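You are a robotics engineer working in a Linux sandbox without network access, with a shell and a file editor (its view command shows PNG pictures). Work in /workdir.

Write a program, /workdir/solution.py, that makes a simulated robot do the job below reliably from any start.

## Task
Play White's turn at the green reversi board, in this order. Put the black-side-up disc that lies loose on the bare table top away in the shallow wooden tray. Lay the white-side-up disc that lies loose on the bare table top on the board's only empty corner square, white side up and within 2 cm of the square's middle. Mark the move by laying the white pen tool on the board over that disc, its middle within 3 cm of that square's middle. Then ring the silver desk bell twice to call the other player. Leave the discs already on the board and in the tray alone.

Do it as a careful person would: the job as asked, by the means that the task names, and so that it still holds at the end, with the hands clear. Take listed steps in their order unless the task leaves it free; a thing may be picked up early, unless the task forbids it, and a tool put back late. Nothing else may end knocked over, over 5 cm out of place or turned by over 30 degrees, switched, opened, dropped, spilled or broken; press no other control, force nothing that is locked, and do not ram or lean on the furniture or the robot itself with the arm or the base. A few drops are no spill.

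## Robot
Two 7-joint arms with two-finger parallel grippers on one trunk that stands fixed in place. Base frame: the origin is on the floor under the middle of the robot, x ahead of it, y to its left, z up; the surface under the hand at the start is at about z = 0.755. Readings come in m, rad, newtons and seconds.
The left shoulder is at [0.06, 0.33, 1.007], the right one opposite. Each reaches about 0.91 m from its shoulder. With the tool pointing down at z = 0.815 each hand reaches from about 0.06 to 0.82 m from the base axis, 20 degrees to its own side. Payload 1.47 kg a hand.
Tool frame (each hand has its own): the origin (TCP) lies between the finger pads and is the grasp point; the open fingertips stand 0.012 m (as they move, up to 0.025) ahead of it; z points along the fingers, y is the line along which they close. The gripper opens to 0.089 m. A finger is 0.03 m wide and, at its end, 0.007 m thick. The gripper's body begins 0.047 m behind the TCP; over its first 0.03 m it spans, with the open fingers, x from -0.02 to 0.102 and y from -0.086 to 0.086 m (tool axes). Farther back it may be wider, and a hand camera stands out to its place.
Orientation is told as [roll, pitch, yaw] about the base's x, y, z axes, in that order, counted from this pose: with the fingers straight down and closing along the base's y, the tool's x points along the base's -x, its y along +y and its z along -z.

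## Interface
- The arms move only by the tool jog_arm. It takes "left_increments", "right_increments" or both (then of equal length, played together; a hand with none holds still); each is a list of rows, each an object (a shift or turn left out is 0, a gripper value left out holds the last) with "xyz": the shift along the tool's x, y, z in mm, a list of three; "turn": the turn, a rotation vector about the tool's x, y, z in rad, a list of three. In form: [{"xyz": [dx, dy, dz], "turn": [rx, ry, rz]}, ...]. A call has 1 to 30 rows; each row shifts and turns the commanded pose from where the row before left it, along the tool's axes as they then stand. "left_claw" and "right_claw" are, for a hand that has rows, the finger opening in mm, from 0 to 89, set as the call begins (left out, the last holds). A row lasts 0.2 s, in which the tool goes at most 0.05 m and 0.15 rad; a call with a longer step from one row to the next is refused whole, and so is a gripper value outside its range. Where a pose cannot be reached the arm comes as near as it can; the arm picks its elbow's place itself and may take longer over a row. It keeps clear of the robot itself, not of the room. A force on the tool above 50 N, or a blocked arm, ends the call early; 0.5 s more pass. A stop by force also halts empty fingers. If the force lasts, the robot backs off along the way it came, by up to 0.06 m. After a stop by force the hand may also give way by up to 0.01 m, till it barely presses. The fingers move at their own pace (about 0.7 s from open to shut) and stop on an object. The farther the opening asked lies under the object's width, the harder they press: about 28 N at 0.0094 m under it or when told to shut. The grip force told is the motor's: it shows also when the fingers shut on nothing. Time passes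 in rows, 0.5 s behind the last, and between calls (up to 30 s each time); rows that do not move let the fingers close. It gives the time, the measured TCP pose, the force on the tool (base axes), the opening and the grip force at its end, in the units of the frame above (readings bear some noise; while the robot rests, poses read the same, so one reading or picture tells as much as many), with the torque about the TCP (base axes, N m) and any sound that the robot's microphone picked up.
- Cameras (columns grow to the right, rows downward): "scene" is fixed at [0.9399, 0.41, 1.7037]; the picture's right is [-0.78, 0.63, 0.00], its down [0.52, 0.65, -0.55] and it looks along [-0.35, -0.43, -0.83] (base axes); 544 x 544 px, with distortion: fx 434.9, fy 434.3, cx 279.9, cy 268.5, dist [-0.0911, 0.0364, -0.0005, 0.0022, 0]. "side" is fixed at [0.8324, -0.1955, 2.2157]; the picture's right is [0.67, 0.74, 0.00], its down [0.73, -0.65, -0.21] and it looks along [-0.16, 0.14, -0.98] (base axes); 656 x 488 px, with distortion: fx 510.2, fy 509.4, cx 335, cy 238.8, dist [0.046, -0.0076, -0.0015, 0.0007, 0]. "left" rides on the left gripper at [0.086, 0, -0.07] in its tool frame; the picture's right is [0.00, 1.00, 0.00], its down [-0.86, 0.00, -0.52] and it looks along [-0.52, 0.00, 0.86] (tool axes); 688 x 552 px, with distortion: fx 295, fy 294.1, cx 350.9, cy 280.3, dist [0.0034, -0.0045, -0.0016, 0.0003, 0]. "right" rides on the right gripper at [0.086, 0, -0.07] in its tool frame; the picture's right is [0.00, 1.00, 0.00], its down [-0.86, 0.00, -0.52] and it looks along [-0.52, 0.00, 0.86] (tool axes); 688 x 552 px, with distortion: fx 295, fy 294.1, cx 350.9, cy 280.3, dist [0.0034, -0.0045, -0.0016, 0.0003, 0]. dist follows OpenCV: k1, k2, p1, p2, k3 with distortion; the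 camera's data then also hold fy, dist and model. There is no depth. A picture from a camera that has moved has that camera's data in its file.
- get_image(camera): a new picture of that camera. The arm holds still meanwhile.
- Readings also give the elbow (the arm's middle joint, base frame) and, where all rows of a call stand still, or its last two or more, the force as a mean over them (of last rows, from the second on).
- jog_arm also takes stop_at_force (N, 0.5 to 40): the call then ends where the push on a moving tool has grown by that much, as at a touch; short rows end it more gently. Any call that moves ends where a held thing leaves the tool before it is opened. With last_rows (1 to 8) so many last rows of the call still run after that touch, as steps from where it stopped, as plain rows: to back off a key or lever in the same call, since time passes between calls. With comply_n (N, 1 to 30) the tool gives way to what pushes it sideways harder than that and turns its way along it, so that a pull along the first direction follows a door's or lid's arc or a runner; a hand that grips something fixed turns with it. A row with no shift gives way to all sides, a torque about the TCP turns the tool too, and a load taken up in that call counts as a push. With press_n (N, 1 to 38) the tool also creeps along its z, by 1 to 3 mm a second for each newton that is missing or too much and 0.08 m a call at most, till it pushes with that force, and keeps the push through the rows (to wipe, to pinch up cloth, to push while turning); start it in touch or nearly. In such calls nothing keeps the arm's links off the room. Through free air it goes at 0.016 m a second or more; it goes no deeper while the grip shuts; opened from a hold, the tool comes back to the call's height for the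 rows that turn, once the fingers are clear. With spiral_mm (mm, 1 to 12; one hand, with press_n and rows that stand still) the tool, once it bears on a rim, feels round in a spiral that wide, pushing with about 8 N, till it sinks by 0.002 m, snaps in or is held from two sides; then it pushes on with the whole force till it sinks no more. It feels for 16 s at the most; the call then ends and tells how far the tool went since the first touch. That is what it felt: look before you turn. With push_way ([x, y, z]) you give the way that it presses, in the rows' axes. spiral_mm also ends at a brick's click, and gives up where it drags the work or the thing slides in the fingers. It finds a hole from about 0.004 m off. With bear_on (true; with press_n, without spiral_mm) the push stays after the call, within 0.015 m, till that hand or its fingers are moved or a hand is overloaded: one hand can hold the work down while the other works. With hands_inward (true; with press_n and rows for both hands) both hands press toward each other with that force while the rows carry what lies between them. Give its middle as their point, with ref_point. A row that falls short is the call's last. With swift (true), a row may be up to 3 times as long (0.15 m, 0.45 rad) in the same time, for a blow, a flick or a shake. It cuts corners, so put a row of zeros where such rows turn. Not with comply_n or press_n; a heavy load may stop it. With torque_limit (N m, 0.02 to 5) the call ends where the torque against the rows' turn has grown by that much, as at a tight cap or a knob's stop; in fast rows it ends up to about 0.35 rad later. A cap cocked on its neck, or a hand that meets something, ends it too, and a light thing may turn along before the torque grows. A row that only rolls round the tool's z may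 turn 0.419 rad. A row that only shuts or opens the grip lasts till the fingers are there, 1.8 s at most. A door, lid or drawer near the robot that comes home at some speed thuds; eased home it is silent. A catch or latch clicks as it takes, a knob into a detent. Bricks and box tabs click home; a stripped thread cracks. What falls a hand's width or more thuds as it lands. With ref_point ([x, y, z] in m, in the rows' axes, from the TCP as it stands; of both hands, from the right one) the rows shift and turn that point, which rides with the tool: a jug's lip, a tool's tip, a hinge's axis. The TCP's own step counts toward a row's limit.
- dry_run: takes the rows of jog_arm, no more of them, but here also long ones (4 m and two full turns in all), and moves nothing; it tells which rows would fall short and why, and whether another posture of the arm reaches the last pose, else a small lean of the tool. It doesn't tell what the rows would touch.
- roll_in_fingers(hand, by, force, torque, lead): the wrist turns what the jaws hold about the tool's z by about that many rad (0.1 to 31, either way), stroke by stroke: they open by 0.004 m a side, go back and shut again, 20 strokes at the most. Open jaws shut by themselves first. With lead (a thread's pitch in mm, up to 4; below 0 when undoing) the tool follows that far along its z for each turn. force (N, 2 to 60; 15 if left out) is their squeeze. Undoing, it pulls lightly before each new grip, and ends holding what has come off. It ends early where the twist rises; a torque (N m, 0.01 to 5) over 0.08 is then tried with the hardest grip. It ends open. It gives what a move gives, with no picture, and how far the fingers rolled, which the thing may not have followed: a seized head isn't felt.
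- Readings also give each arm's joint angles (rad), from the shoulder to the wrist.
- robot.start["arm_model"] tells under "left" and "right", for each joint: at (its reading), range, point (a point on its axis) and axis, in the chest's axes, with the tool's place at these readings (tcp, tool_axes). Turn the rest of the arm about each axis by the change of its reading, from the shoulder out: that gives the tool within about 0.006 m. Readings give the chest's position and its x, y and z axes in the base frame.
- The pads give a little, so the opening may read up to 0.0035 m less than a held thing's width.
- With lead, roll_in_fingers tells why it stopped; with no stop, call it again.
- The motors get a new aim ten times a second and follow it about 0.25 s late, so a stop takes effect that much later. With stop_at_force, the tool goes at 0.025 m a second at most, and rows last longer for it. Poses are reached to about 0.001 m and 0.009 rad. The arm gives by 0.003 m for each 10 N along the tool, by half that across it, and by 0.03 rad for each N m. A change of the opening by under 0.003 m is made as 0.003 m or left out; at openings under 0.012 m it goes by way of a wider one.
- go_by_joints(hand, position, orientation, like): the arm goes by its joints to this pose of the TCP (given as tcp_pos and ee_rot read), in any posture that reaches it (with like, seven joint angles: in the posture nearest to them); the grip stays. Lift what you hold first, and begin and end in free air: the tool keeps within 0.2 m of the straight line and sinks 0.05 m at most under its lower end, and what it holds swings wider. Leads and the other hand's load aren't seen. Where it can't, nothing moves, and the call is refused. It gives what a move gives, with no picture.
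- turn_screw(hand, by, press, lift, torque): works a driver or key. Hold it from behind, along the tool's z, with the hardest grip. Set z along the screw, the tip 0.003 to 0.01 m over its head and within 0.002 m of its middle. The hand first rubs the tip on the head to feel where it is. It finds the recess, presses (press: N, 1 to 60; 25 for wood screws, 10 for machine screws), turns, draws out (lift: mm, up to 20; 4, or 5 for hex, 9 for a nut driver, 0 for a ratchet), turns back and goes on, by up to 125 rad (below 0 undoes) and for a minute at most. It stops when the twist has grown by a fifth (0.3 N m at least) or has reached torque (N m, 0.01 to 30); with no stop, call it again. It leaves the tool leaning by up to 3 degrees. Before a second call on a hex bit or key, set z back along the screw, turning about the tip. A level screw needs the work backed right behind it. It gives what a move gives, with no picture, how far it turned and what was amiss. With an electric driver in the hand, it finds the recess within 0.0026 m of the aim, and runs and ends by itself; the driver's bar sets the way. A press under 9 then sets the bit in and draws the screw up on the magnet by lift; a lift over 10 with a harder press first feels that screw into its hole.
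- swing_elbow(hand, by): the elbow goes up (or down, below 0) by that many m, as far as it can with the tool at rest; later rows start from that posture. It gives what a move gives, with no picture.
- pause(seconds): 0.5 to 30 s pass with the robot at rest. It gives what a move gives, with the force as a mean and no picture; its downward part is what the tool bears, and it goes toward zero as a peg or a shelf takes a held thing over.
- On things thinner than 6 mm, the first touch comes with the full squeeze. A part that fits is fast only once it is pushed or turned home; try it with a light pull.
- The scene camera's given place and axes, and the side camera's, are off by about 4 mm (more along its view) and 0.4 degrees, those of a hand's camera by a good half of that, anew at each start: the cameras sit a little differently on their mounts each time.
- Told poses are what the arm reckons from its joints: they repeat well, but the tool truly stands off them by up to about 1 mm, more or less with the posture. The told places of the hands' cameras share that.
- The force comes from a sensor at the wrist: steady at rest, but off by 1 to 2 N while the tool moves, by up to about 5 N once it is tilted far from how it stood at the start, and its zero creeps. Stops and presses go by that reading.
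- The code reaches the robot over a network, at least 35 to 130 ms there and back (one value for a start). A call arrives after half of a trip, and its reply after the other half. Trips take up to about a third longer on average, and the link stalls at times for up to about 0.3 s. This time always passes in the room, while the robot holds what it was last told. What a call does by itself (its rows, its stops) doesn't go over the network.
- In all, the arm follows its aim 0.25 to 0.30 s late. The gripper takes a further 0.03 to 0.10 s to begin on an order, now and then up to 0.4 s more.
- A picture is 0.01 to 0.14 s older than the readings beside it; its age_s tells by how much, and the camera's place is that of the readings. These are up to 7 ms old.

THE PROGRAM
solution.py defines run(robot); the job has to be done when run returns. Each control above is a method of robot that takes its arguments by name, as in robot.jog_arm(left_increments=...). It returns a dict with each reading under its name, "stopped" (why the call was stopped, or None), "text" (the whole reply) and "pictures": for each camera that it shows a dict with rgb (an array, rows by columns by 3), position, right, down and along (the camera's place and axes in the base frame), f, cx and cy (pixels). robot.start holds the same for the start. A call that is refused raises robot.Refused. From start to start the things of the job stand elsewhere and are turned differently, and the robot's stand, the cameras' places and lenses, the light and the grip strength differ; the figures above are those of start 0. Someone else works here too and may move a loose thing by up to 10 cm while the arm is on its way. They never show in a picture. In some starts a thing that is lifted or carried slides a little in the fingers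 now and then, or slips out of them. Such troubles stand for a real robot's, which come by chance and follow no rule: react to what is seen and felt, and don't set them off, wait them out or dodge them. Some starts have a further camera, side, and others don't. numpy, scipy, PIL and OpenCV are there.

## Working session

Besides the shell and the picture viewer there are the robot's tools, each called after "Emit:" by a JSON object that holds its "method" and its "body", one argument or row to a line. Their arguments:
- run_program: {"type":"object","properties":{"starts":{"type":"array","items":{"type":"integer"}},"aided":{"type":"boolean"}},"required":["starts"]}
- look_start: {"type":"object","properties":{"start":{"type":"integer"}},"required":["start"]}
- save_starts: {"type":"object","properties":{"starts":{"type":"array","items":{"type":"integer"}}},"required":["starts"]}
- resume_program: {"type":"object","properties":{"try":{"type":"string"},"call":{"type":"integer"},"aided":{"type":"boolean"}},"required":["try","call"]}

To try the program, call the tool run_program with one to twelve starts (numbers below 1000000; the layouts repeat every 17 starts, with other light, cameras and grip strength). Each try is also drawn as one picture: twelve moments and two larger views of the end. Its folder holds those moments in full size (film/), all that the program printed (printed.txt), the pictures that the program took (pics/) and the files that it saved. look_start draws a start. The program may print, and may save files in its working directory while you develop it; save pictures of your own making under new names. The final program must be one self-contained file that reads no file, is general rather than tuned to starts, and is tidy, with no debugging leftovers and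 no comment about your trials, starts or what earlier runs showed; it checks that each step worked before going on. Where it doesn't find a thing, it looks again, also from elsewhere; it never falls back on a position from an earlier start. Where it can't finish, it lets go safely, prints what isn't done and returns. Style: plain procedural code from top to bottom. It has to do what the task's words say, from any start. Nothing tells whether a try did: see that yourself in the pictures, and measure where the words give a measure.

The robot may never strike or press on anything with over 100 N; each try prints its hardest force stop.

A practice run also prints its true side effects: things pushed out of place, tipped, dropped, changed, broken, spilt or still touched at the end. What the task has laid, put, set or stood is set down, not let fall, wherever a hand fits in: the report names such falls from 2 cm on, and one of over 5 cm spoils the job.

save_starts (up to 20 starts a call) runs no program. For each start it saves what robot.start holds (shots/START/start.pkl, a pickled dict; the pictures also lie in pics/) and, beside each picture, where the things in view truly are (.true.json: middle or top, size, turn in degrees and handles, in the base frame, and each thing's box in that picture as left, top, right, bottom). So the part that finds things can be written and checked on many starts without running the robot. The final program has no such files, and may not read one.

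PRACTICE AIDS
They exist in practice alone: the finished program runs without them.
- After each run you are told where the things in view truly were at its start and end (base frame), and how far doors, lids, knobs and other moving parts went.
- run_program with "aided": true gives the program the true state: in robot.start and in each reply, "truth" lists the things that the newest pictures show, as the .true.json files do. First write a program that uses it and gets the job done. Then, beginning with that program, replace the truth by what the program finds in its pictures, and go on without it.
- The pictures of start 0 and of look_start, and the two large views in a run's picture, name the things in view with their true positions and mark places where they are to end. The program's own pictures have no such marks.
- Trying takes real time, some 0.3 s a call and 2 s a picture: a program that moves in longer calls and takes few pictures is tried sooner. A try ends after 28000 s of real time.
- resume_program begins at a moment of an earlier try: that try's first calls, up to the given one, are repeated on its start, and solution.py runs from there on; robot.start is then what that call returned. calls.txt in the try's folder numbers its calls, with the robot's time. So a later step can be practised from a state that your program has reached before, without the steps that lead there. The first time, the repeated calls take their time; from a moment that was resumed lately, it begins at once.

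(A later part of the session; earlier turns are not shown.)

Emit:
{"method": "run_program", "body": {
  "starts": [137,138,139,140,141,142,143,144],
  "aided": true
}}

```text
start 137: the program ran to its end; ended at 253 s after 199 calls; force stops 0; side effects: pen tool tipped; picture: runs/025_start137/film.png
truly, at the start (base frame, m): reversi disc middle [0.371, 0.164, 0.728], turned 162.0 degrees; disc tray top [0.545, 0.2, 0.729], turned -90.0 degrees; reversi disc middle [0.395, 0.056, 0.728], turned 80.0 degrees; board square a eight top [0.603, -0.053, 0.778], turned -90.0 degrees; pen tool middle [0.333, -0.013, 0.73], turned -90.0 degrees; reversi board middle [0.75, -0.2, 0.769], turned -90.0 degrees; bell plunger middle [0.74, 0.17, 0.783], slid to -0.0 (shut 0.0, open 0.005); reversi disc middle [0.563, 0.25, 0.733], turned -90.0 degrees; reversi disc middle [0.529, 0.2, 0.733], turned -40.0 degrees; disc tray middle [0.545, 0.2, 0.733], turned -90.0 degrees; reversi disc middle [0.602, -0.139, 0.781], turned 78.0 degrees; reversi disc middle [0.601, -0.178, 0.781], turned -171.0 degrees; reversi disc middle [0.604, -0.22, 0.781], turned -60.0 degrees; reversi disc middle [0.562, 0.15, 0.733], turned 10.0 degrees; reversi disc middle [0.643, -0.136, 0.781], turned -70.0 degrees; reversi disc middle [0.601, -0.263, 0.781], turned -23.0 degrees
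truly, at the end (base frame, m): reversi disc middle [0.567, 0.198, 0.733], turned 170.0 degrees; disc tray top [0.545, 0.2, 0.729], turned -90.0 degrees; reversi disc middle [0.609, -0.053, 0.781], turned 80.0 degrees; board square a eight top [0.603, -0.053, 0.778], turned -90.0 degrees; pen tool middle [0.602, -0.052, 0.79], turned 1.0 degrees; reversi board middle [0.75, -0.2, 0.769], turned -90.0 degrees; bell plunger middle [0.741, 0.17, 0.783], slid to -0.0 (shut 0.0, open 0.005); hand gel cap middle [0.508, -0.58, 0.805], turned -70.0 degrees; hand gel bottle middle [0.508, -0.58, 0.764], turned -70.0 degrees; tablet middle [0.608, -0.606, 0.801], turned -118.0 degrees; tablet stand middle [0.609, -0.607, 0.775], turned -118.0 degrees; reversi disc middle [0.605, -0.349, 0.781], turned 88.0 degrees; black clock key middle [0.352, -0.846, 0.779], slid to -0.0 (shut 0.0, open 0.004); reversi disc middle [0.604, -0.304, 0.781], turned 51.0 degrees; reversi disc middle [0.646, -0.349, 0.781], turned -77.0 degrees; reversi disc middle [0.601, -0.263, 0.781], turned -23.0 degrees
truly, parts that move: bell plunger slides from 0 (shut) to 5 (open) mm: -0 at the start, -0 to 4.8 on the way, -0 at the end; black clock key slides from 0 (shut) to 4 (open) mm: -0 at the start, -0 to -0 on the way, -0 at the end; zero key slides from 0 (shut) to 2 (open) mm: -0 at the start, -0 to -0 on the way, -0 at the end; count key slides from 0 (shut) to 3 (open) mm: -0 at the start, -0 to -0 on the way, -0 at the end
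White's turn is played.

start 138: the program ran to its end; ended at 222 s after 172 calls; force stops 0; side effects: none; picture: runs/025_start138/film.png
truly, at the start (base frame, m): reversi disc middle [0.349, 0.104, 0.728], turned -145.0 degrees; disc tray top [0.545, 0.2, 0.729], turned -90.0 degrees; reversi disc middle [0.39, 0.05, 0.728], turned -90.0 degrees; board square a eight top [0.603, -0.053, 0.778], turned -90.0 degrees; pen tool middle [0.315, -0.026, 0.73], turned -90.0 degrees; reversi board middle [0.75, -0.2, 0.769], turned -90.0 degrees; bell plunger middle [0.74, 0.17, 0.783], slid to -0.0 (shut 0.0, open 0.005); reversi disc middle [0.644, -0.18, 0.781], turned 41.0 degrees; reversi disc middle [0.645, -0.219, 0.781], turned 115.0 degrees; reversi disc middle [0.601, -0.178, 0.781], turned -171.0 degrees; reversi disc middle [0.643, -0.137, 0.781], turned -70.0 degrees; reversi disc middle [0.604, -0.221, 0.781], turned -60.0 degrees; reversi disc middle [0.691, -0.178, 0.781], turned -144.0 degrees; reversi disc middle [0.602, -0.139, 0.781], turned 78.0 degrees; reversi disc middle [0.687, -0.222, 0.781], turned -33.0 degrees; reversi disc middle [0.687, -0.136, 0.781], turned 142.0 degrees
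truly, at the end (base frame, m): reversi disc middle [0.568, 0.2, 0.733], turned -145.0 degrees; disc tray top [0.545, 0.2, 0.729], turned -90.0 degrees; reversi disc middle [0.609, -0.053, 0.781], turned -90.0 degrees; board square a eight top [0.603, -0.053, 0.778], turned -90.0 degrees; pen tool middle [0.595, -0.049, 0.79], turned -1.0 degrees; reversi board middle [0.75, -0.2, 0.769], turned -90.0 degrees; bell plunger middle [0.74, 0.17, 0.783], slid to -0.0 (shut 0.0, open 0.005); hand gel cap middle [0.508, -0.58, 0.805], turned -70.0 degrees; hand gel bottle middle [0.508, -0.58, 0.764], turned -70.0 degrees; tablet middle [0.608, -0.607, 0.801], turned -118.0 degrees; tablet stand middle [0.608, -0.607, 0.775], turned -118.0 degrees; reversi disc middle [0.605, -0.349, 0.781], turned 88.0 degrees; black clock key middle [0.352, -0.846, 0.779], slid to -0.0 (shut 0.0, open 0.004); reversi disc middle [0.603, -0.304, 0.781], turned 51.0 degrees; reversi disc middle [0.646, -0.35, 0.781], turned -77.0 degrees; reversi disc middle [0.601, -0.263, 0.781], turned -23.0 degrees
truly, parts that move: bell plunger slides from 0 (shut) to 5 (open) mm: -0 at the start, -0 to 4.8 on the way, -0 at the end; black clock key slides from 0 (shut) to 4 (open) mm: -0 at the start, -0 to -0 on the way, -0 at the end; zero key slides from 0 (shut) to 2 (open) mm: -0 at the start, -0 to -0 on the way, -0 at the end; count key slides from 0 (shut) to 3 (open) mm: -0 at the start, -0 to -0 on the way, -0 at the end
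White's turn is played.

start 139: the program ran to its end; ended at 263 s after 226 calls; force stops 0; side effects: pen tool was dropped, not set down; pen tool was let fall 18 cm into its place; picture: runs/025_start139/film.png
truly, at the start (base frame, m): reversi disc middle [0.312, 0.094, 0.728], turned 158.0 degrees; disc tray top [0.545, 0.15, 0.729], turned -90.0 degrees; reversi disc middle [0.39, 0.0, 0.728], turned -90.0 degrees; board square a eight top [0.603, -0.103, 0.778], turned -90.0 degrees; pen tool middle [0.294, -0.071, 0.73], turned -90.0 degrees; reversi board middle [0.75, -0.25, 0.769], turned -90.0 degrees; bell plunger middle [0.74, 0.12, 0.783], slid to -0.0 (shut 0.0, open 0.005); reversi disc middle [0.602, -0.189, 0.781], turned 78.0 degrees; reversi disc middle [0.601, -0.228, 0.781], turned -171.0 degrees; reversi disc middle [0.645, -0.143, 0.781], turned 179.0 degrees; reversi disc middle [0.604, -0.271, 0.781], turned -60.0 degrees; reversi disc middle [0.643, -0.187, 0.781], turned -70.0 degrees; reversi disc middle [0.644, -0.23, 0.781], turned 41.0 degrees; reversi disc middle [0.601, -0.313, 0.781], turned -23.0 degrees; reversi disc middle [0.645, -0.269, 0.781], turned 115.0 degrees; reversi disc middle [0.687, -0.186, 0.781], turned 142.0 degrees
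truly, at the end (base frame, m): reversi disc middle [0.567, 0.149, 0.733], turned 158.0 degrees; disc tray top [0.545, 0.15, 0.729], turned -90.0 degrees; reversi disc middle [0.61, -0.104, 0.781], turned -90.0 degrees; board square a eight top [0.603, -0.103, 0.778], turned -90.0 degrees; pen tool middle [0.456, -0.037, 0.73], turned 80.0 degrees; reversi board middle [0.75, -0.25, 0.769], turned -90.0 degrees; bell plunger middle [0.74, 0.12, 0.783], slid to -0.0 (shut 0.0, open 0.005); hand gel cap middle [0.508, -0.63, 0.805], turned -70.0 degrees; hand gel bottle middle [0.508, -0.63, 0.764], turned -70.0 degrees; tablet middle [0.608, -0.657, 0.801], turned -118.0 degrees; reversi disc middle [0.605, -0.399, 0.781], turned 88.0 degrees; reversi disc middle [0.603, -0.354, 0.781], turned 51.0 degrees; tablet volume minus key middle [0.632, -0.703, 0.839], slid to -0.0 (shut 0.0, open 0.001); tablet stand middle [0.608, -0.657, 0.775], turned -118.0 degrees; tablet volume plus key middle [0.623, -0.719, 0.839], slid to -0.0 (shut 0.0, open 0.001); tablet power key middle [0.61, -0.742, 0.839], slid to -0.0 (shut 0.0, open 0.001)
truly, parts that move: bell plunger slides from 0 (shut) to 5 (open) mm: -0 at the start, -0 to -0 on the way, -0 at the end; zero key slides from 0 (shut) to 2 (open) mm: -0 at the start, -0 to -0 on the way, -0 at the end; count key slides from 0 (shut) to 3 (open) mm: -0 at the start, -0 to -0 on the way, -0 at the end; tablet volume minus key slides from 0 (shut) to 1 (open) mm: -0 at the start, -0 to -0 on the way, -0 at the end; tablet volume plus key slides from 0 (shut) to 1 (open) mm: -0 at the start, -0 to -0 on the way, -0 at the end; tablet power key slides from 0 (shut) to 1 (open) mm: -0 at the start, -0 to -0 on the way, -0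 at the end
Stopped: the pen tool did not get to its place. Not done: lay the pen tool over the white disc; ring the bell twice.

start 140: the program ran to its end; ended at 382 s after 277 calls; force stops 0; side effects: pen tool tipped; picture: runs/025_start140/film.png
truly, at the start (base frame, m): reversi disc middle [0.371, 0.109, 0.728], turned -50.0 degrees; disc tray top [0.595, 0.15, 0.729], turned -90.0 degrees; reversi disc middle [0.464, 0.026, 0.728], turned 43.0 degrees; board square a eight top [0.653, -0.103, 0.778], turned -90.0 degrees; pen tool middle [0.344, -0.071, 0.73], turned -90.0 degrees; reversi board middle [0.8, -0.25, 0.769], turned -90.0 degrees; bell plunger middle [0.79, 0.12, 0.783], slid to -0.0 (shut 0.0, open 0.005); reversi disc middle [0.652, -0.189, 0.781], turned 78.0 degrees; reversi disc middle [0.651, -0.228, 0.781], turned -171.0 degrees; reversi disc middle [0.695, -0.143, 0.781], turned 179.0 degrees; reversi disc middle [0.693, -0.187, 0.781], turned -70.0 degrees; reversi disc middle [0.654, -0.271, 0.781], turned -60.0 degrees; reversi disc middle [0.579, 0.15, 0.733], turned -40.0 degrees; reversi disc middle [0.694, -0.23, 0.781], turned 41.0 degrees; disc tray middle [0.595, 0.15, 0.733], turned -90.0 degrees; reversi disc middle [0.651, -0.313, 0.781], turned -23.0 degrees
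truly, at the end (base frame, m): reversi disc middle [0.617, 0.151, 0.733], turned -53.0 degrees; disc tray top [0.595, 0.15, 0.729], turned -90.0 degrees; reversi disc middle [0.661, -0.103, 0.781], turned 43.0 degrees; board square a eight top [0.653, -0.103, 0.778], turned -90.0 degrees; pen tool middle [0.643, -0.103, 0.795], turned 0.0 degrees; reversi board middle [0.8, -0.25, 0.769], turned -90.0 degrees; bell plunger middle [0.79, 0.12, 0.783], slid to -0.0 (shut 0.0, open 0.005); hand gel cap middle [0.558, -0.63, 0.805], turned -70.0 degrees; hand gel bottle middle [0.558, -0.63, 0.764], turned -70.0 degrees; tablet middle [0.658, -0.657, 0.801], turned -118.0 degrees; reversi disc middle [0.655, -0.399, 0.781], turned 88.0 degrees; reversi disc middle [0.653, -0.354, 0.781], turned 51.0 degrees; tablet stand middle [0.658, -0.657, 0.775], turned -118.0 degrees; reversi disc middle [0.651, -0.313, 0.781], turned -23.0 degrees; reversi disc middle [0.696, -0.4, 0.781], turned -77.0 degrees; black clock key middle [0.402, -0.896, 0.779], slid to -0.0 (shut 0.0, open 0.004)
truly, parts that move: bell plunger slides from 0 (shut) to 5 (open) mm: -0 at the start, -0 to -0 on the way, -0 at the end; black clock key slides from 0 (shut) to 4 (open) mm: -0 at the start, -0 to -0 on the way, -0 at the end; zero key slides from 0 (shut) to 2 (open) mm: -0 at the start, -0 to -0 on the way, -0 at the end; count key slides from 0 (shut) to 3 (open) mm: -0 at the start, -0 to -0 on the way, -0 at the end
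Stopped: the pen tool was not found. Not done: lay the pen tool over the white disc; ring the bell twice.

start 141: the program ran to its end; ended at 228 s after 185 calls; force stops 0; side effects: none; picture: runs/025_start141/film.png
truly, at the start (base frame, m): reversi disc middle [0.448, 0.172, 0.728], turned -108.0 degrees; disc tray top [0.595, 0.2, 0.729], turned -90.0 degrees; reversi disc middle [0.443, 0.027, 0.728], turned -19.0 degrees; board square a eight top [0.653, -0.053, 0.778], turned -90.0 degrees; pen tool middle [0.372, -0.011, 0.73], turned -90.0 degrees; reversi board middle [0.8, -0.2, 0.769], turned -90.0 degrees; bell plunger middle [0.79, 0.17, 0.783], slid to -0.0 (shut 0.0, open 0.005); reversi disc middle [0.652, -0.139, 0.781], turned 78.0 degrees; reversi disc middle [0.651, -0.178, 0.781], turned -171.0 degrees; reversi disc middle [0.654, -0.221, 0.781], turned -60.0 degrees; reversi disc middle [0.651, -0.263, 0.781], turned -23.0 degrees; reversi disc middle [0.693, -0.137, 0.781], turned -70.0 degrees; reversi disc middle [0.694, -0.18, 0.781], turned 41.0 degrees; reversi disc middle [0.695, -0.093, 0.781], turned 179.0 degrees; reversi disc middle [0.695, -0.219, 0.781], turned 115.0 degrees; reversi disc middle [0.653, -0.304, 0.781], turned 51.0 degrees
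truly, at the end (base frame, m): reversi disc middle [0.617, 0.2, 0.733], turned -109.0 degrees; disc tray top [0.595, 0.2, 0.729], turned -90.0 degrees; reversi disc middle [0.66, -0.054, 0.781], turned -20.0 degrees; board square a eight top [0.653, -0.053, 0.778], turned -90.0 degrees; pen tool middle [0.648, -0.048, 0.79], turned -2.0 degrees; reversi board middle [0.8, -0.2, 0.769], turned -90.0 degrees; bell plunger middle [0.791, 0.17, 0.783], slid to -0.0 (shut 0.0, open 0.005); hand gel cap middle [0.558, -0.58, 0.805], turned -70.0 degrees; hand gel bottle middle [0.558, -0.58, 0.764], turned -70.0 degrees; tablet middle [0.658, -0.607, 0.801], turned -118.0 degrees; black clock key middle [0.402, -0.846, 0.779], slid to -0.0 (shut 0.0, open 0.004); tablet stand middle [0.658, -0.607, 0.775], turned -118.0 degrees; reversi disc middle [0.655, -0.349, 0.781], turned 88.0 degrees; clock pause key middle [0.411, -0.887, 0.778], slid to -0.0 (shut 0.0, open 0.002); clock power switch middle [0.385, -0.895, 0.781], slid to 0.0 (shut 0.0, open 0.018); reversi disc middle [0.653, -0.304, 0.781], turned 51.0 degrees
truly, parts that move: bell plunger slides from 0 (shut) to 5 (open) mm: -0 at the start, -0 to 4.7 on the way, -0 at the end; black clock key slides from 0 (shut) to 4 (open) mm: -0 at the start, -0 to -0 on the way, -0 at the end; clock pause key slides from 0 (shut) to 2 (open) mm: -0 at the start, -0 to -0 on the way, -0 at the end; clock power switch slides from 0 (shut) to 18 (open) mm: 0 at the start, 0 to 0 on the way, 0 at the end; zero key slides from 0 (shut) to 2 (open) mm: -0 at the start, -0 to -0 on the way, -0 at the end; count key slides from 0 (shut) to 3 (open) mm: -0 at the start, -0 to -0 on the way, -0 at the end
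White's turn is played.

start 142: the program ran to its end; ended at 255 s after 206 calls; force stops 0; side effects: none; picture: runs/025_start142/film.png
truly, at the start (base frame, m): reversi disc middle [0.377, 0.124, 0.728], turned 132.0 degrees; disc tray top [0.595, 0.15, 0.729], turned -90.0 degrees; reversi disc middle [0.44, 0.0, 0.728], turned -90.0 degrees; board square a eight top [0.653, -0.103, 0.778], turned -90.0 degrees; pen tool middle [0.323, -0.063, 0.73], turned -90.0 degrees; reversi board middle [0.8, -0.25, 0.769], turned -90.0 degrees; bell plunger middle [0.79, 0.12, 0.783], slid to -0.0 (shut 0.0, open 0.005); reversi disc middle [0.651, -0.228, 0.781], turned -171.0 degrees; reversi disc middle [0.654, -0.271, 0.781], turned -60.0 degrees; reversi disc middle [0.652, -0.189, 0.781], turned 78.0 degrees; reversi disc middle [0.651, -0.313, 0.781], turned -23.0 degrees; reversi disc middle [0.694, -0.23, 0.781], turned 41.0 degrees; reversi disc middle [0.695, -0.269, 0.781], turned 115.0 degrees; reversi disc middle [0.693, -0.187, 0.781], turned -70.0 degrees; reversi disc middle [0.653, -0.354, 0.781], turned 51.0 degrees; reversi disc middle [0.697, -0.311, 0.781], turned -134.0 degrees
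truly, at the end (base frame, m): reversi disc middle [0.617, 0.149, 0.733], turned 132.0 degrees; disc tray top [0.595, 0.15, 0.729], turned -90.0 degrees; reversi disc middle [0.659, -0.105, 0.781], turned -163.0 degrees; board square a eight top [0.653, -0.103, 0.778], turned -90.0 degrees; pen tool middle [0.647, -0.099, 0.79], turned 0.0 degrees; reversi board middle [0.8, -0.25, 0.769], turned -90.0 degrees; bell plunger middle [0.791, 0.119, 0.783], slid to -0.0 (shut 0.0, open 0.005); hand gel cap middle [0.558, -0.63, 0.805], turned -70.0 degrees; hand gel bottle middle [0.558, -0.63, 0.764], turned -70.0 degrees; tablet middle [0.658, -0.657, 0.801], turned -118.0 degrees; reversi disc middle [0.655, -0.399, 0.781], turned 88.0 degrees; reversi disc middle [0.653, -0.354, 0.781], turned 51.0 degrees; tablet stand middle [0.658, -0.657, 0.775], turned -118.0 degrees; reversi disc middle [0.651, -0.313, 0.781], turned -23.0 degrees; reversi disc middle [0.696, -0.4, 0.781], turned -77.0 degrees; reversi disc middle [0.695, -0.357, 0.781], turned 14.0 degrees
truly, parts that move: bell plunger slides from 0 (shut) to 5 (open) mm: -0 at the start, -0 to 4.8 on the way, -0 at the end; zero key slides from 0 (shut) to 2 (open) mm: -0 at the start, -0 to -0 on the way, -0 at the end; count key slides from 0 (shut) to 3 (open) mm: -0 at the start, -0 to -0 on the way, -0 at the end
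White's turn is played.

start 143: the program ran to its end; ended at 373 s after 252 calls; force stops 0; side effects: pen tool tipped; pen tool was let fall 3 cm into its place; picture: runs/025_start143/film.png
truly, at the start (base frame, m): reversi disc middle [0.39, 0.11, 0.728], turned -90.0 degrees; disc tray top [0.545, 0.15, 0.729], turned -90.0 degrees; reversi disc middle [0.425, 0.032, 0.728], turned -82.0 degrees; board square a eight top [0.603, -0.103, 0.778], turned -90.0 degrees; pen tool middle [0.353, -0.051, 0.73], turned -90.0 degrees; reversi board middle [0.75, -0.25, 0.769], turned -90.0 degrees; bell plunger middle [0.74, 0.12, 0.783], slid to -0.0 (shut 0.0, open 0.005); reversi disc middle [0.602, -0.189, 0.781], turned 78.0 degrees; reversi disc middle [0.601, -0.228, 0.781], turned -171.0 degrees; reversi disc middle [0.645, -0.143, 0.781], turned 179.0 degrees; reversi disc middle [0.643, -0.186, 0.781], turned -70.0 degrees; reversi disc middle [0.604, -0.27, 0.781], turned -60.0 degrees; reversi disc middle [0.563, 0.2, 0.733], turned -90.0 degrees; reversi disc middle [0.529, 0.15, 0.733], turned -40.0 degrees; reversi disc middle [0.644, -0.23, 0.781], turned 41.0 degrees; disc tray middle [0.545, 0.15, 0.733], turned -90.0 degrees
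truly, at the end (base frame, m): reversi disc middle [0.568, 0.151, 0.733], turned -83.0 degrees; disc tray top [0.545, 0.15, 0.729], turned -90.0 degrees; reversi disc middle [0.61, -0.103, 0.781], turned -82.0 degrees; board square a eight top [0.603, -0.103, 0.778], turned -90.0 degrees; pen tool middle [0.513, -0.101, 0.766], turned 62.0 degrees; reversi board middle [0.75, -0.25, 0.769], turned -90.0 degrees; bell plunger middle [0.74, 0.12, 0.783], slid to -0.0 (shut 0.0, open 0.005); hand gel cap middle [0.508, -0.63, 0.805], turned -70.0 degrees; hand gel bottle middle [0.508, -0.63, 0.764], turned -70.0 degrees; tablet middle [0.608, -0.656, 0.801], turned -118.0 degrees; reversi disc middle [0.605, -0.399, 0.781], turned 88.0 degrees; reversi disc middle [0.604, -0.354, 0.781], turned 51.0 degrees; tablet stand middle [0.609, -0.657, 0.775], turned -118.0 degrees; reversi disc middle [0.646, -0.399, 0.781], turned -77.0 degrees; reversi disc middle [0.601, -0.313, 0.781], turned -23.0 degrees; reversi disc middle [0.645, -0.357, 0.781], turned 14.0 degrees
truly, parts that move: bell plunger slides from 0 (shut) to 5 (open) mm: -0 at the start, -0 to -0 on the way, -0 at the end; zero key slides from 0 (shut) to 2 (open) mm: -0 at the start, -0 to -0 on the way, -0 at the end; count key slides from 0 (shut) to 3 (open) mm: -0 at the start, -0 to -0 on the way, -0 at the end
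Stopped: the pen tool was not found. Not done: lay the pen tool over the white disc; ring the bell twice.

start 144: the program ran to its end; ended at 572 s after 441 calls; force stops 0; side effects: pen tool tipped; pen tool was dropped, not set down; pen tool was let fall 7 cm into its place; picture: runs/025_start144/film.png
truly, at the start (base frame, m): reversi disc middle [0.353, 0.021, 0.728], turned -146.0 degrees; disc tray top [0.545, 0.1, 0.729], turned -90.0 degrees; reversi disc middle [0.415, -0.051, 0.728], turned -136.0 degrees; board square a eight top [0.603, -0.153, 0.778], turned -90.0 degrees; pen tool middle [0.338, -0.113, 0.73], turned -90.0 degrees; reversi board middle [0.75, -0.3, 0.769], turned -90.0 degrees; bell plunger middle [0.74, 0.07, 0.783], slid to -0.0 (shut 0.0, open 0.005); reversi disc middle [0.602, -0.239, 0.781], turned 78.0 degrees; reversi disc middle [0.601, -0.278, 0.781], turned -171.0 degrees; reversi disc middle [0.604, -0.321, 0.781], turned -60.0 degrees; reversi disc middle [0.643, -0.237, 0.781], turned -70.0 degrees; reversi disc middle [0.645, -0.193, 0.781], turned 179.0 degrees; reversi disc middle [0.644, -0.28, 0.781], turned 41.0 degrees; reversi disc middle [0.601, -0.363, 0.781], turned -23.0 degrees; reversi disc middle [0.645, -0.319, 0.781], turned 115.0 degrees; reversi disc middle [0.687, -0.236, 0.781], turned 142.0 degrees
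truly, at the end (base frame, m): reversi disc middle [0.568, 0.099, 0.733], turned -145.0 degrees; disc tray top [0.545, 0.1, 0.729], turned -90.0 degrees; reversi disc middle [0.61, -0.154, 0.781], turned -136.0 degrees; board square a eight top [0.603, -0.153, 0.778], turned -90.0 degrees; pen tool middle [0.454, -0.159, 0.751], turned 30.0 degrees; reversi board middle [0.75, -0.3, 0.769], turned -90.0 degrees; bell plunger middle [0.74, 0.07, 0.783], slid to -0.0 (shut 0.0, open 0.005); hand gel cap middle [0.508, -0.68, 0.805], turned -70.0 degrees; hand gel bottle middle [0.508, -0.68, 0.764], turned -70.0 degrees; reversi disc middle [0.605, -0.449, 0.781], turned 88.0 degrees; reversi disc middle [0.603, -0.404, 0.781], turned 51.0 degrees; reversi disc middle [0.601, -0.363, 0.781], turned -23.0 degrees; reversi disc middle [0.646, -0.45, 0.781], turned -77.0 degrees; tablet middle [0.608, -0.707, 0.801], turned -118.0 degrees; reversi disc middle [0.645, -0.407, 0.781], turned 14.0 degrees; reversi disc middle [0.604, -0.321, 0.781], turned -60.0 degrees
truly, parts that move: bell plunger slides from 0 (shut) to 5 (open) mm: -0 at the start, -0 to -0 on the way, -0 at the end; zero key slides from 0 (shut) to 2 (open) mm: -0 at the start, -0 to -0 on the way, -0 at the end; count key slides from 0 (shut) to 3 (open) mm: -0 at the start, -0 to -0 on the way, -0 at the end
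Stopped: the pen tool did not get to its place. Not done: lay the pen tool over the white disc; ring the bell twice.
```

```bash
cd /workdir; python dev/sm.py 025; grep -H DROP runs/025*/log.txt
```

```text
025_start137 252.9 black[22, -2] white[5, -1] pen[-1, 1] q7 2.564 clicks 2 sup [0.66, 1, 1, 0.94, 0.71]
      45.2 still_there black; 45.2 pick_up black; 146.7 carry pen; 149.3 tilt pen 22; 150.4 observe pen; 151.8 observe pen; 153.6 observe pen; 155.4 observe pen; 168.4 still_there pen; 168.4 pick_up pen; 187.8 carry pen; 190.4 tilt pen 90; 207.1 tilt pen 90; 207.1 observe pen; 208.8 observe pen; 212.0 observe pen; 213.4 observe pen
025_start138 221.5 black[23, 0] white[5, 0] pen[-8, 4] q7 2.681 clicks 2 sup [0.69, 0.98, 1, 0.88, 0.58]
      138.1 carry pen; 159.5 carry pen; 161.5 tilt pen 17; 169.0 still_there pen; 169.0 pick_up pen
025_start139 262.7 black[22, -1] white[7, -1] pen[-147, 66] q7 2.838 clicks 0 sup [0.7, 1, 1, 0.94, 0.73]
      138.1 carry pen; 140.7 tilt pen 19; 140.7 observe pen; 142.6 observe pen; 154.6 still_there pen; 154.6 pick_up pen; 174.3 carry pen; 176.4 tilt pen 90; 183.6 still_there pen; 183.6 pick_up pen; 197.0 pick_up pen; 199.9 observe pen; 202.8 is_over_disc pen; 208.6 pick_up pen; 212.6 is_over_disc pen; 220.2 pick_up pen; 223.7 is_over_disc pen; 231.2 pick_up pen; 235.2 is_over_disc pen; 242.5 pick_up pen; 246.5 is_over_disc pen; 254.4 pick_up pen; 258.6 is_over_disc pen
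025_start140 382.2 black[22, 1] white[8, 0] pen[-10, 0] q7 2.691 clicks 0 sup [1, 1, 1, 0.92, 0.62]
      55.7 left the tool; the commanded pose is now the ; 55.7 carry black; 63.4 still_there black; 63.4 pick_up black; 167.6 carry pen; 170.0 tilt pen 90; 175.1 still_there pen; 175.1 pick_up pen; 193.9 carry pen; 195.9 tilt pen 90; 201.1 still_there pen; 201.1 pick_up pen; 223.5 tilt pen 90; 223.5 observe pen; 224.8 observe pen; 226.8 observe pen; 229.4 observe pen; 238.1 observe pen; 240.9 observe pen; 242.7 observe pen; 268.2 observe pen; 270.0 observe pen; 273.2 observe pen; 289.0 observe pen; 293.2 observe pen; 295.4 observe pen; 320.7 observe pen; 322.9 observe pen; 324.7 observe pen; 349.1 observe pen; 351.5 observe pen; 353.7 observe pen; 373.7 observe pen; 376.6 observe pen; 378.4 observ
025_start141 227.7 black[22, 0] white[7, 0] pen[-5, 5] q7 2.114 clicks 2 sup [1, 1, 1, 0.94, 0.85]
      8.0 measure_board board; 137.7 carry pen; 140.2 tilt pen 20; 140.2 observe pen; 141.8 observe pen; 143.7 observe pen; 152.1 still_there pen; 152.1 pick_up pen; 170.1 carry pen; 172.8 tilt pen 20; 176.5 still_there pen; 176.5 pick_up pen
025_start142 255.3 black[22, -1] white[6, -2] pen[-6, 4] q7 2.143 clicks 2 sup [1, 1, 1, 0.88, 0.94]
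      106.0 still_there white; 106.0 pick_up white; 160.2 carry pen; 162.6 tilt pen 22; 162.6 observe pen; 164.0 observe pen; 165.9 observe pen; 172.6 still_there pen; 172.6 pick_up pen; 191.3 carry pen; 193.9 tilt pen 20; 193.9 observe pen; 195.4 observe pen; 202.9 still_there pen; 202.9 pick_up pen
025_start143 373.1 black[23, 1] white[7, 0] pen[-90, 2] q7 2.567 clicks 0 sup [0.7, 1, 1, 0.88, 0.94]
      53.1 still_there black; 53.1 pick_up black; 153.4  left the tool; the commanded pose is now the; 153.4 carry pen; 176.8 carry pen; 179.5 tilt pen 20; 185.5 still_there pen; 185.5 pick_up pen; 206.5 carry pen; 209.2 tilt pen 90; 209.2 observe pen; 210.8 observe pen; 212.8 observe pen; 214.7 observe pen; 222.6 observe pen; 224.9 observe pen; 227.9 observe pen; 253.6 observe pen; 255.9 observe pen; 260.0 observe pen; 276.4 observe pen; 277.9 observe pen; 281.9 observe pen; 310.6 observe pen; 313.9 observe pen; 316.8 observe pen; 343.3 observe pen; 346.4 observe pen; 348.6 observe pen; 364.7 observe pen; 367.8 observe pen; 369.1 observe pen
025_start144 572.1 black[23, -1] white[7, -1] pen[-149, -6] q7 2.822 clicks 0 sup [0.89, 1, 1, 0.9, 0.5]
      135.9 g left the tool; the commanded pose is now th; 135.9 carry pen; 152.5 g left the tool; the commanded pose is now th; 152.5 carry pen; 173.4 carry pen; 176.6 tilt pen 21; 184.9 still_there pen; 184.9 pick_up pen; 203.5 carry pen; 206.0 tilt pen 90; 207.3 observe pen; 209.0 observe pen; 212.2 observe pen; 215.5 observe pen; 222.9 observe pen; 223.8 observe pen; 226.0 observe pen; 251.6 observe pen; 253.9 observe pen; 257.5 observe pen; 280.9 observe pen; 283.9 observe pen; 285.3 observe pen; 287.8 observe pen; 294.5 observe pen; 295.6 observe pen; 297.9 observe pen; 325.3 observe pen; 327.7 observe pen; 328.8 observe pen; 349.9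 observe pen; 351.9 observe pen; 355.6 observe pen; 356.9 obs
runs/025_start137/log.txt: 142.6 DROP pen off 0.0594 height 0.076
runs/025_start137/log.txt: 184.0 DROP pen off 0.0169 height 0.076
runs/025_start138/log.txt: 134.5 DROP pen off 0.0316 height 0.07
runs/025_start138/log.txt: 155.9 DROP pen off -0.044 height 0.047
runs/025_start139/log.txt: 134.3 DROP pen off 0.0199 height 0.065
runs/025_start139/log.txt: 170.6 DROP pen off 0.0226 height 0.076
runs/025_start140/log.txt: 163.6 DROP pen off 0.0191 height 0.065
runs/025_start140/log.txt: 190.3 DROP pen off 0.0011 height 0.076
runs/025_start141/log.txt: 133.9 DROP pen off 0.0163 height 0.064
runs/025_start141/log.txt: 166.5 DROP pen off -0.0428 height 0.076
runs/025_start142/log.txt: 156.6 DROP pen off 0.0092 height 0.061
runs/025_start142/log.txt: 187.7 DROP pen off 0.0307 height 0.076
runs/025_start143/log.txt: 172.9 DROP pen off -0.0086 height 0.055
runs/025_start143/log.txt: 202.4 DROP pen off 0.0589 height 0.076
runs/025_start144/log.txt: 169.8 DROP pen off -0.0337 height 0.048
runs/025_start144/log.txt: 199.8 DROP pen off 0.0324 height 0.076
```

```bash
cd /workdir; ls; ls runs | tail -20; wc -l dev/main.py; cat dev/mk.sh
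```

```text
dev
m0.png
m1.png
m2.png
pics
runs
shots
solution.py
start0
summ.py
v.png
022_start140
022_start141
023_start136
023_start140
024_start136
024_start137
024_start138
024_start139
024_start140
024_start141
024_start142
024_start143
025_start137
025_start138
025_start139
025_start140
025_start141
025_start142
025_start143
025_start144
1127 dev/main.py
#!/bin/bash
cd /workdir; cat dev/main.py dev/tail.py > solution.py
for a in "$@"; do [ $a = save ] && sed -i 's/_SAVE=False/_SAVE=True/' solution.py; [ $a = noside ] && sed -i 's/_NOSIDE=False/_NOSIDE=True/' solution.py; done; python -c "import solution"
```

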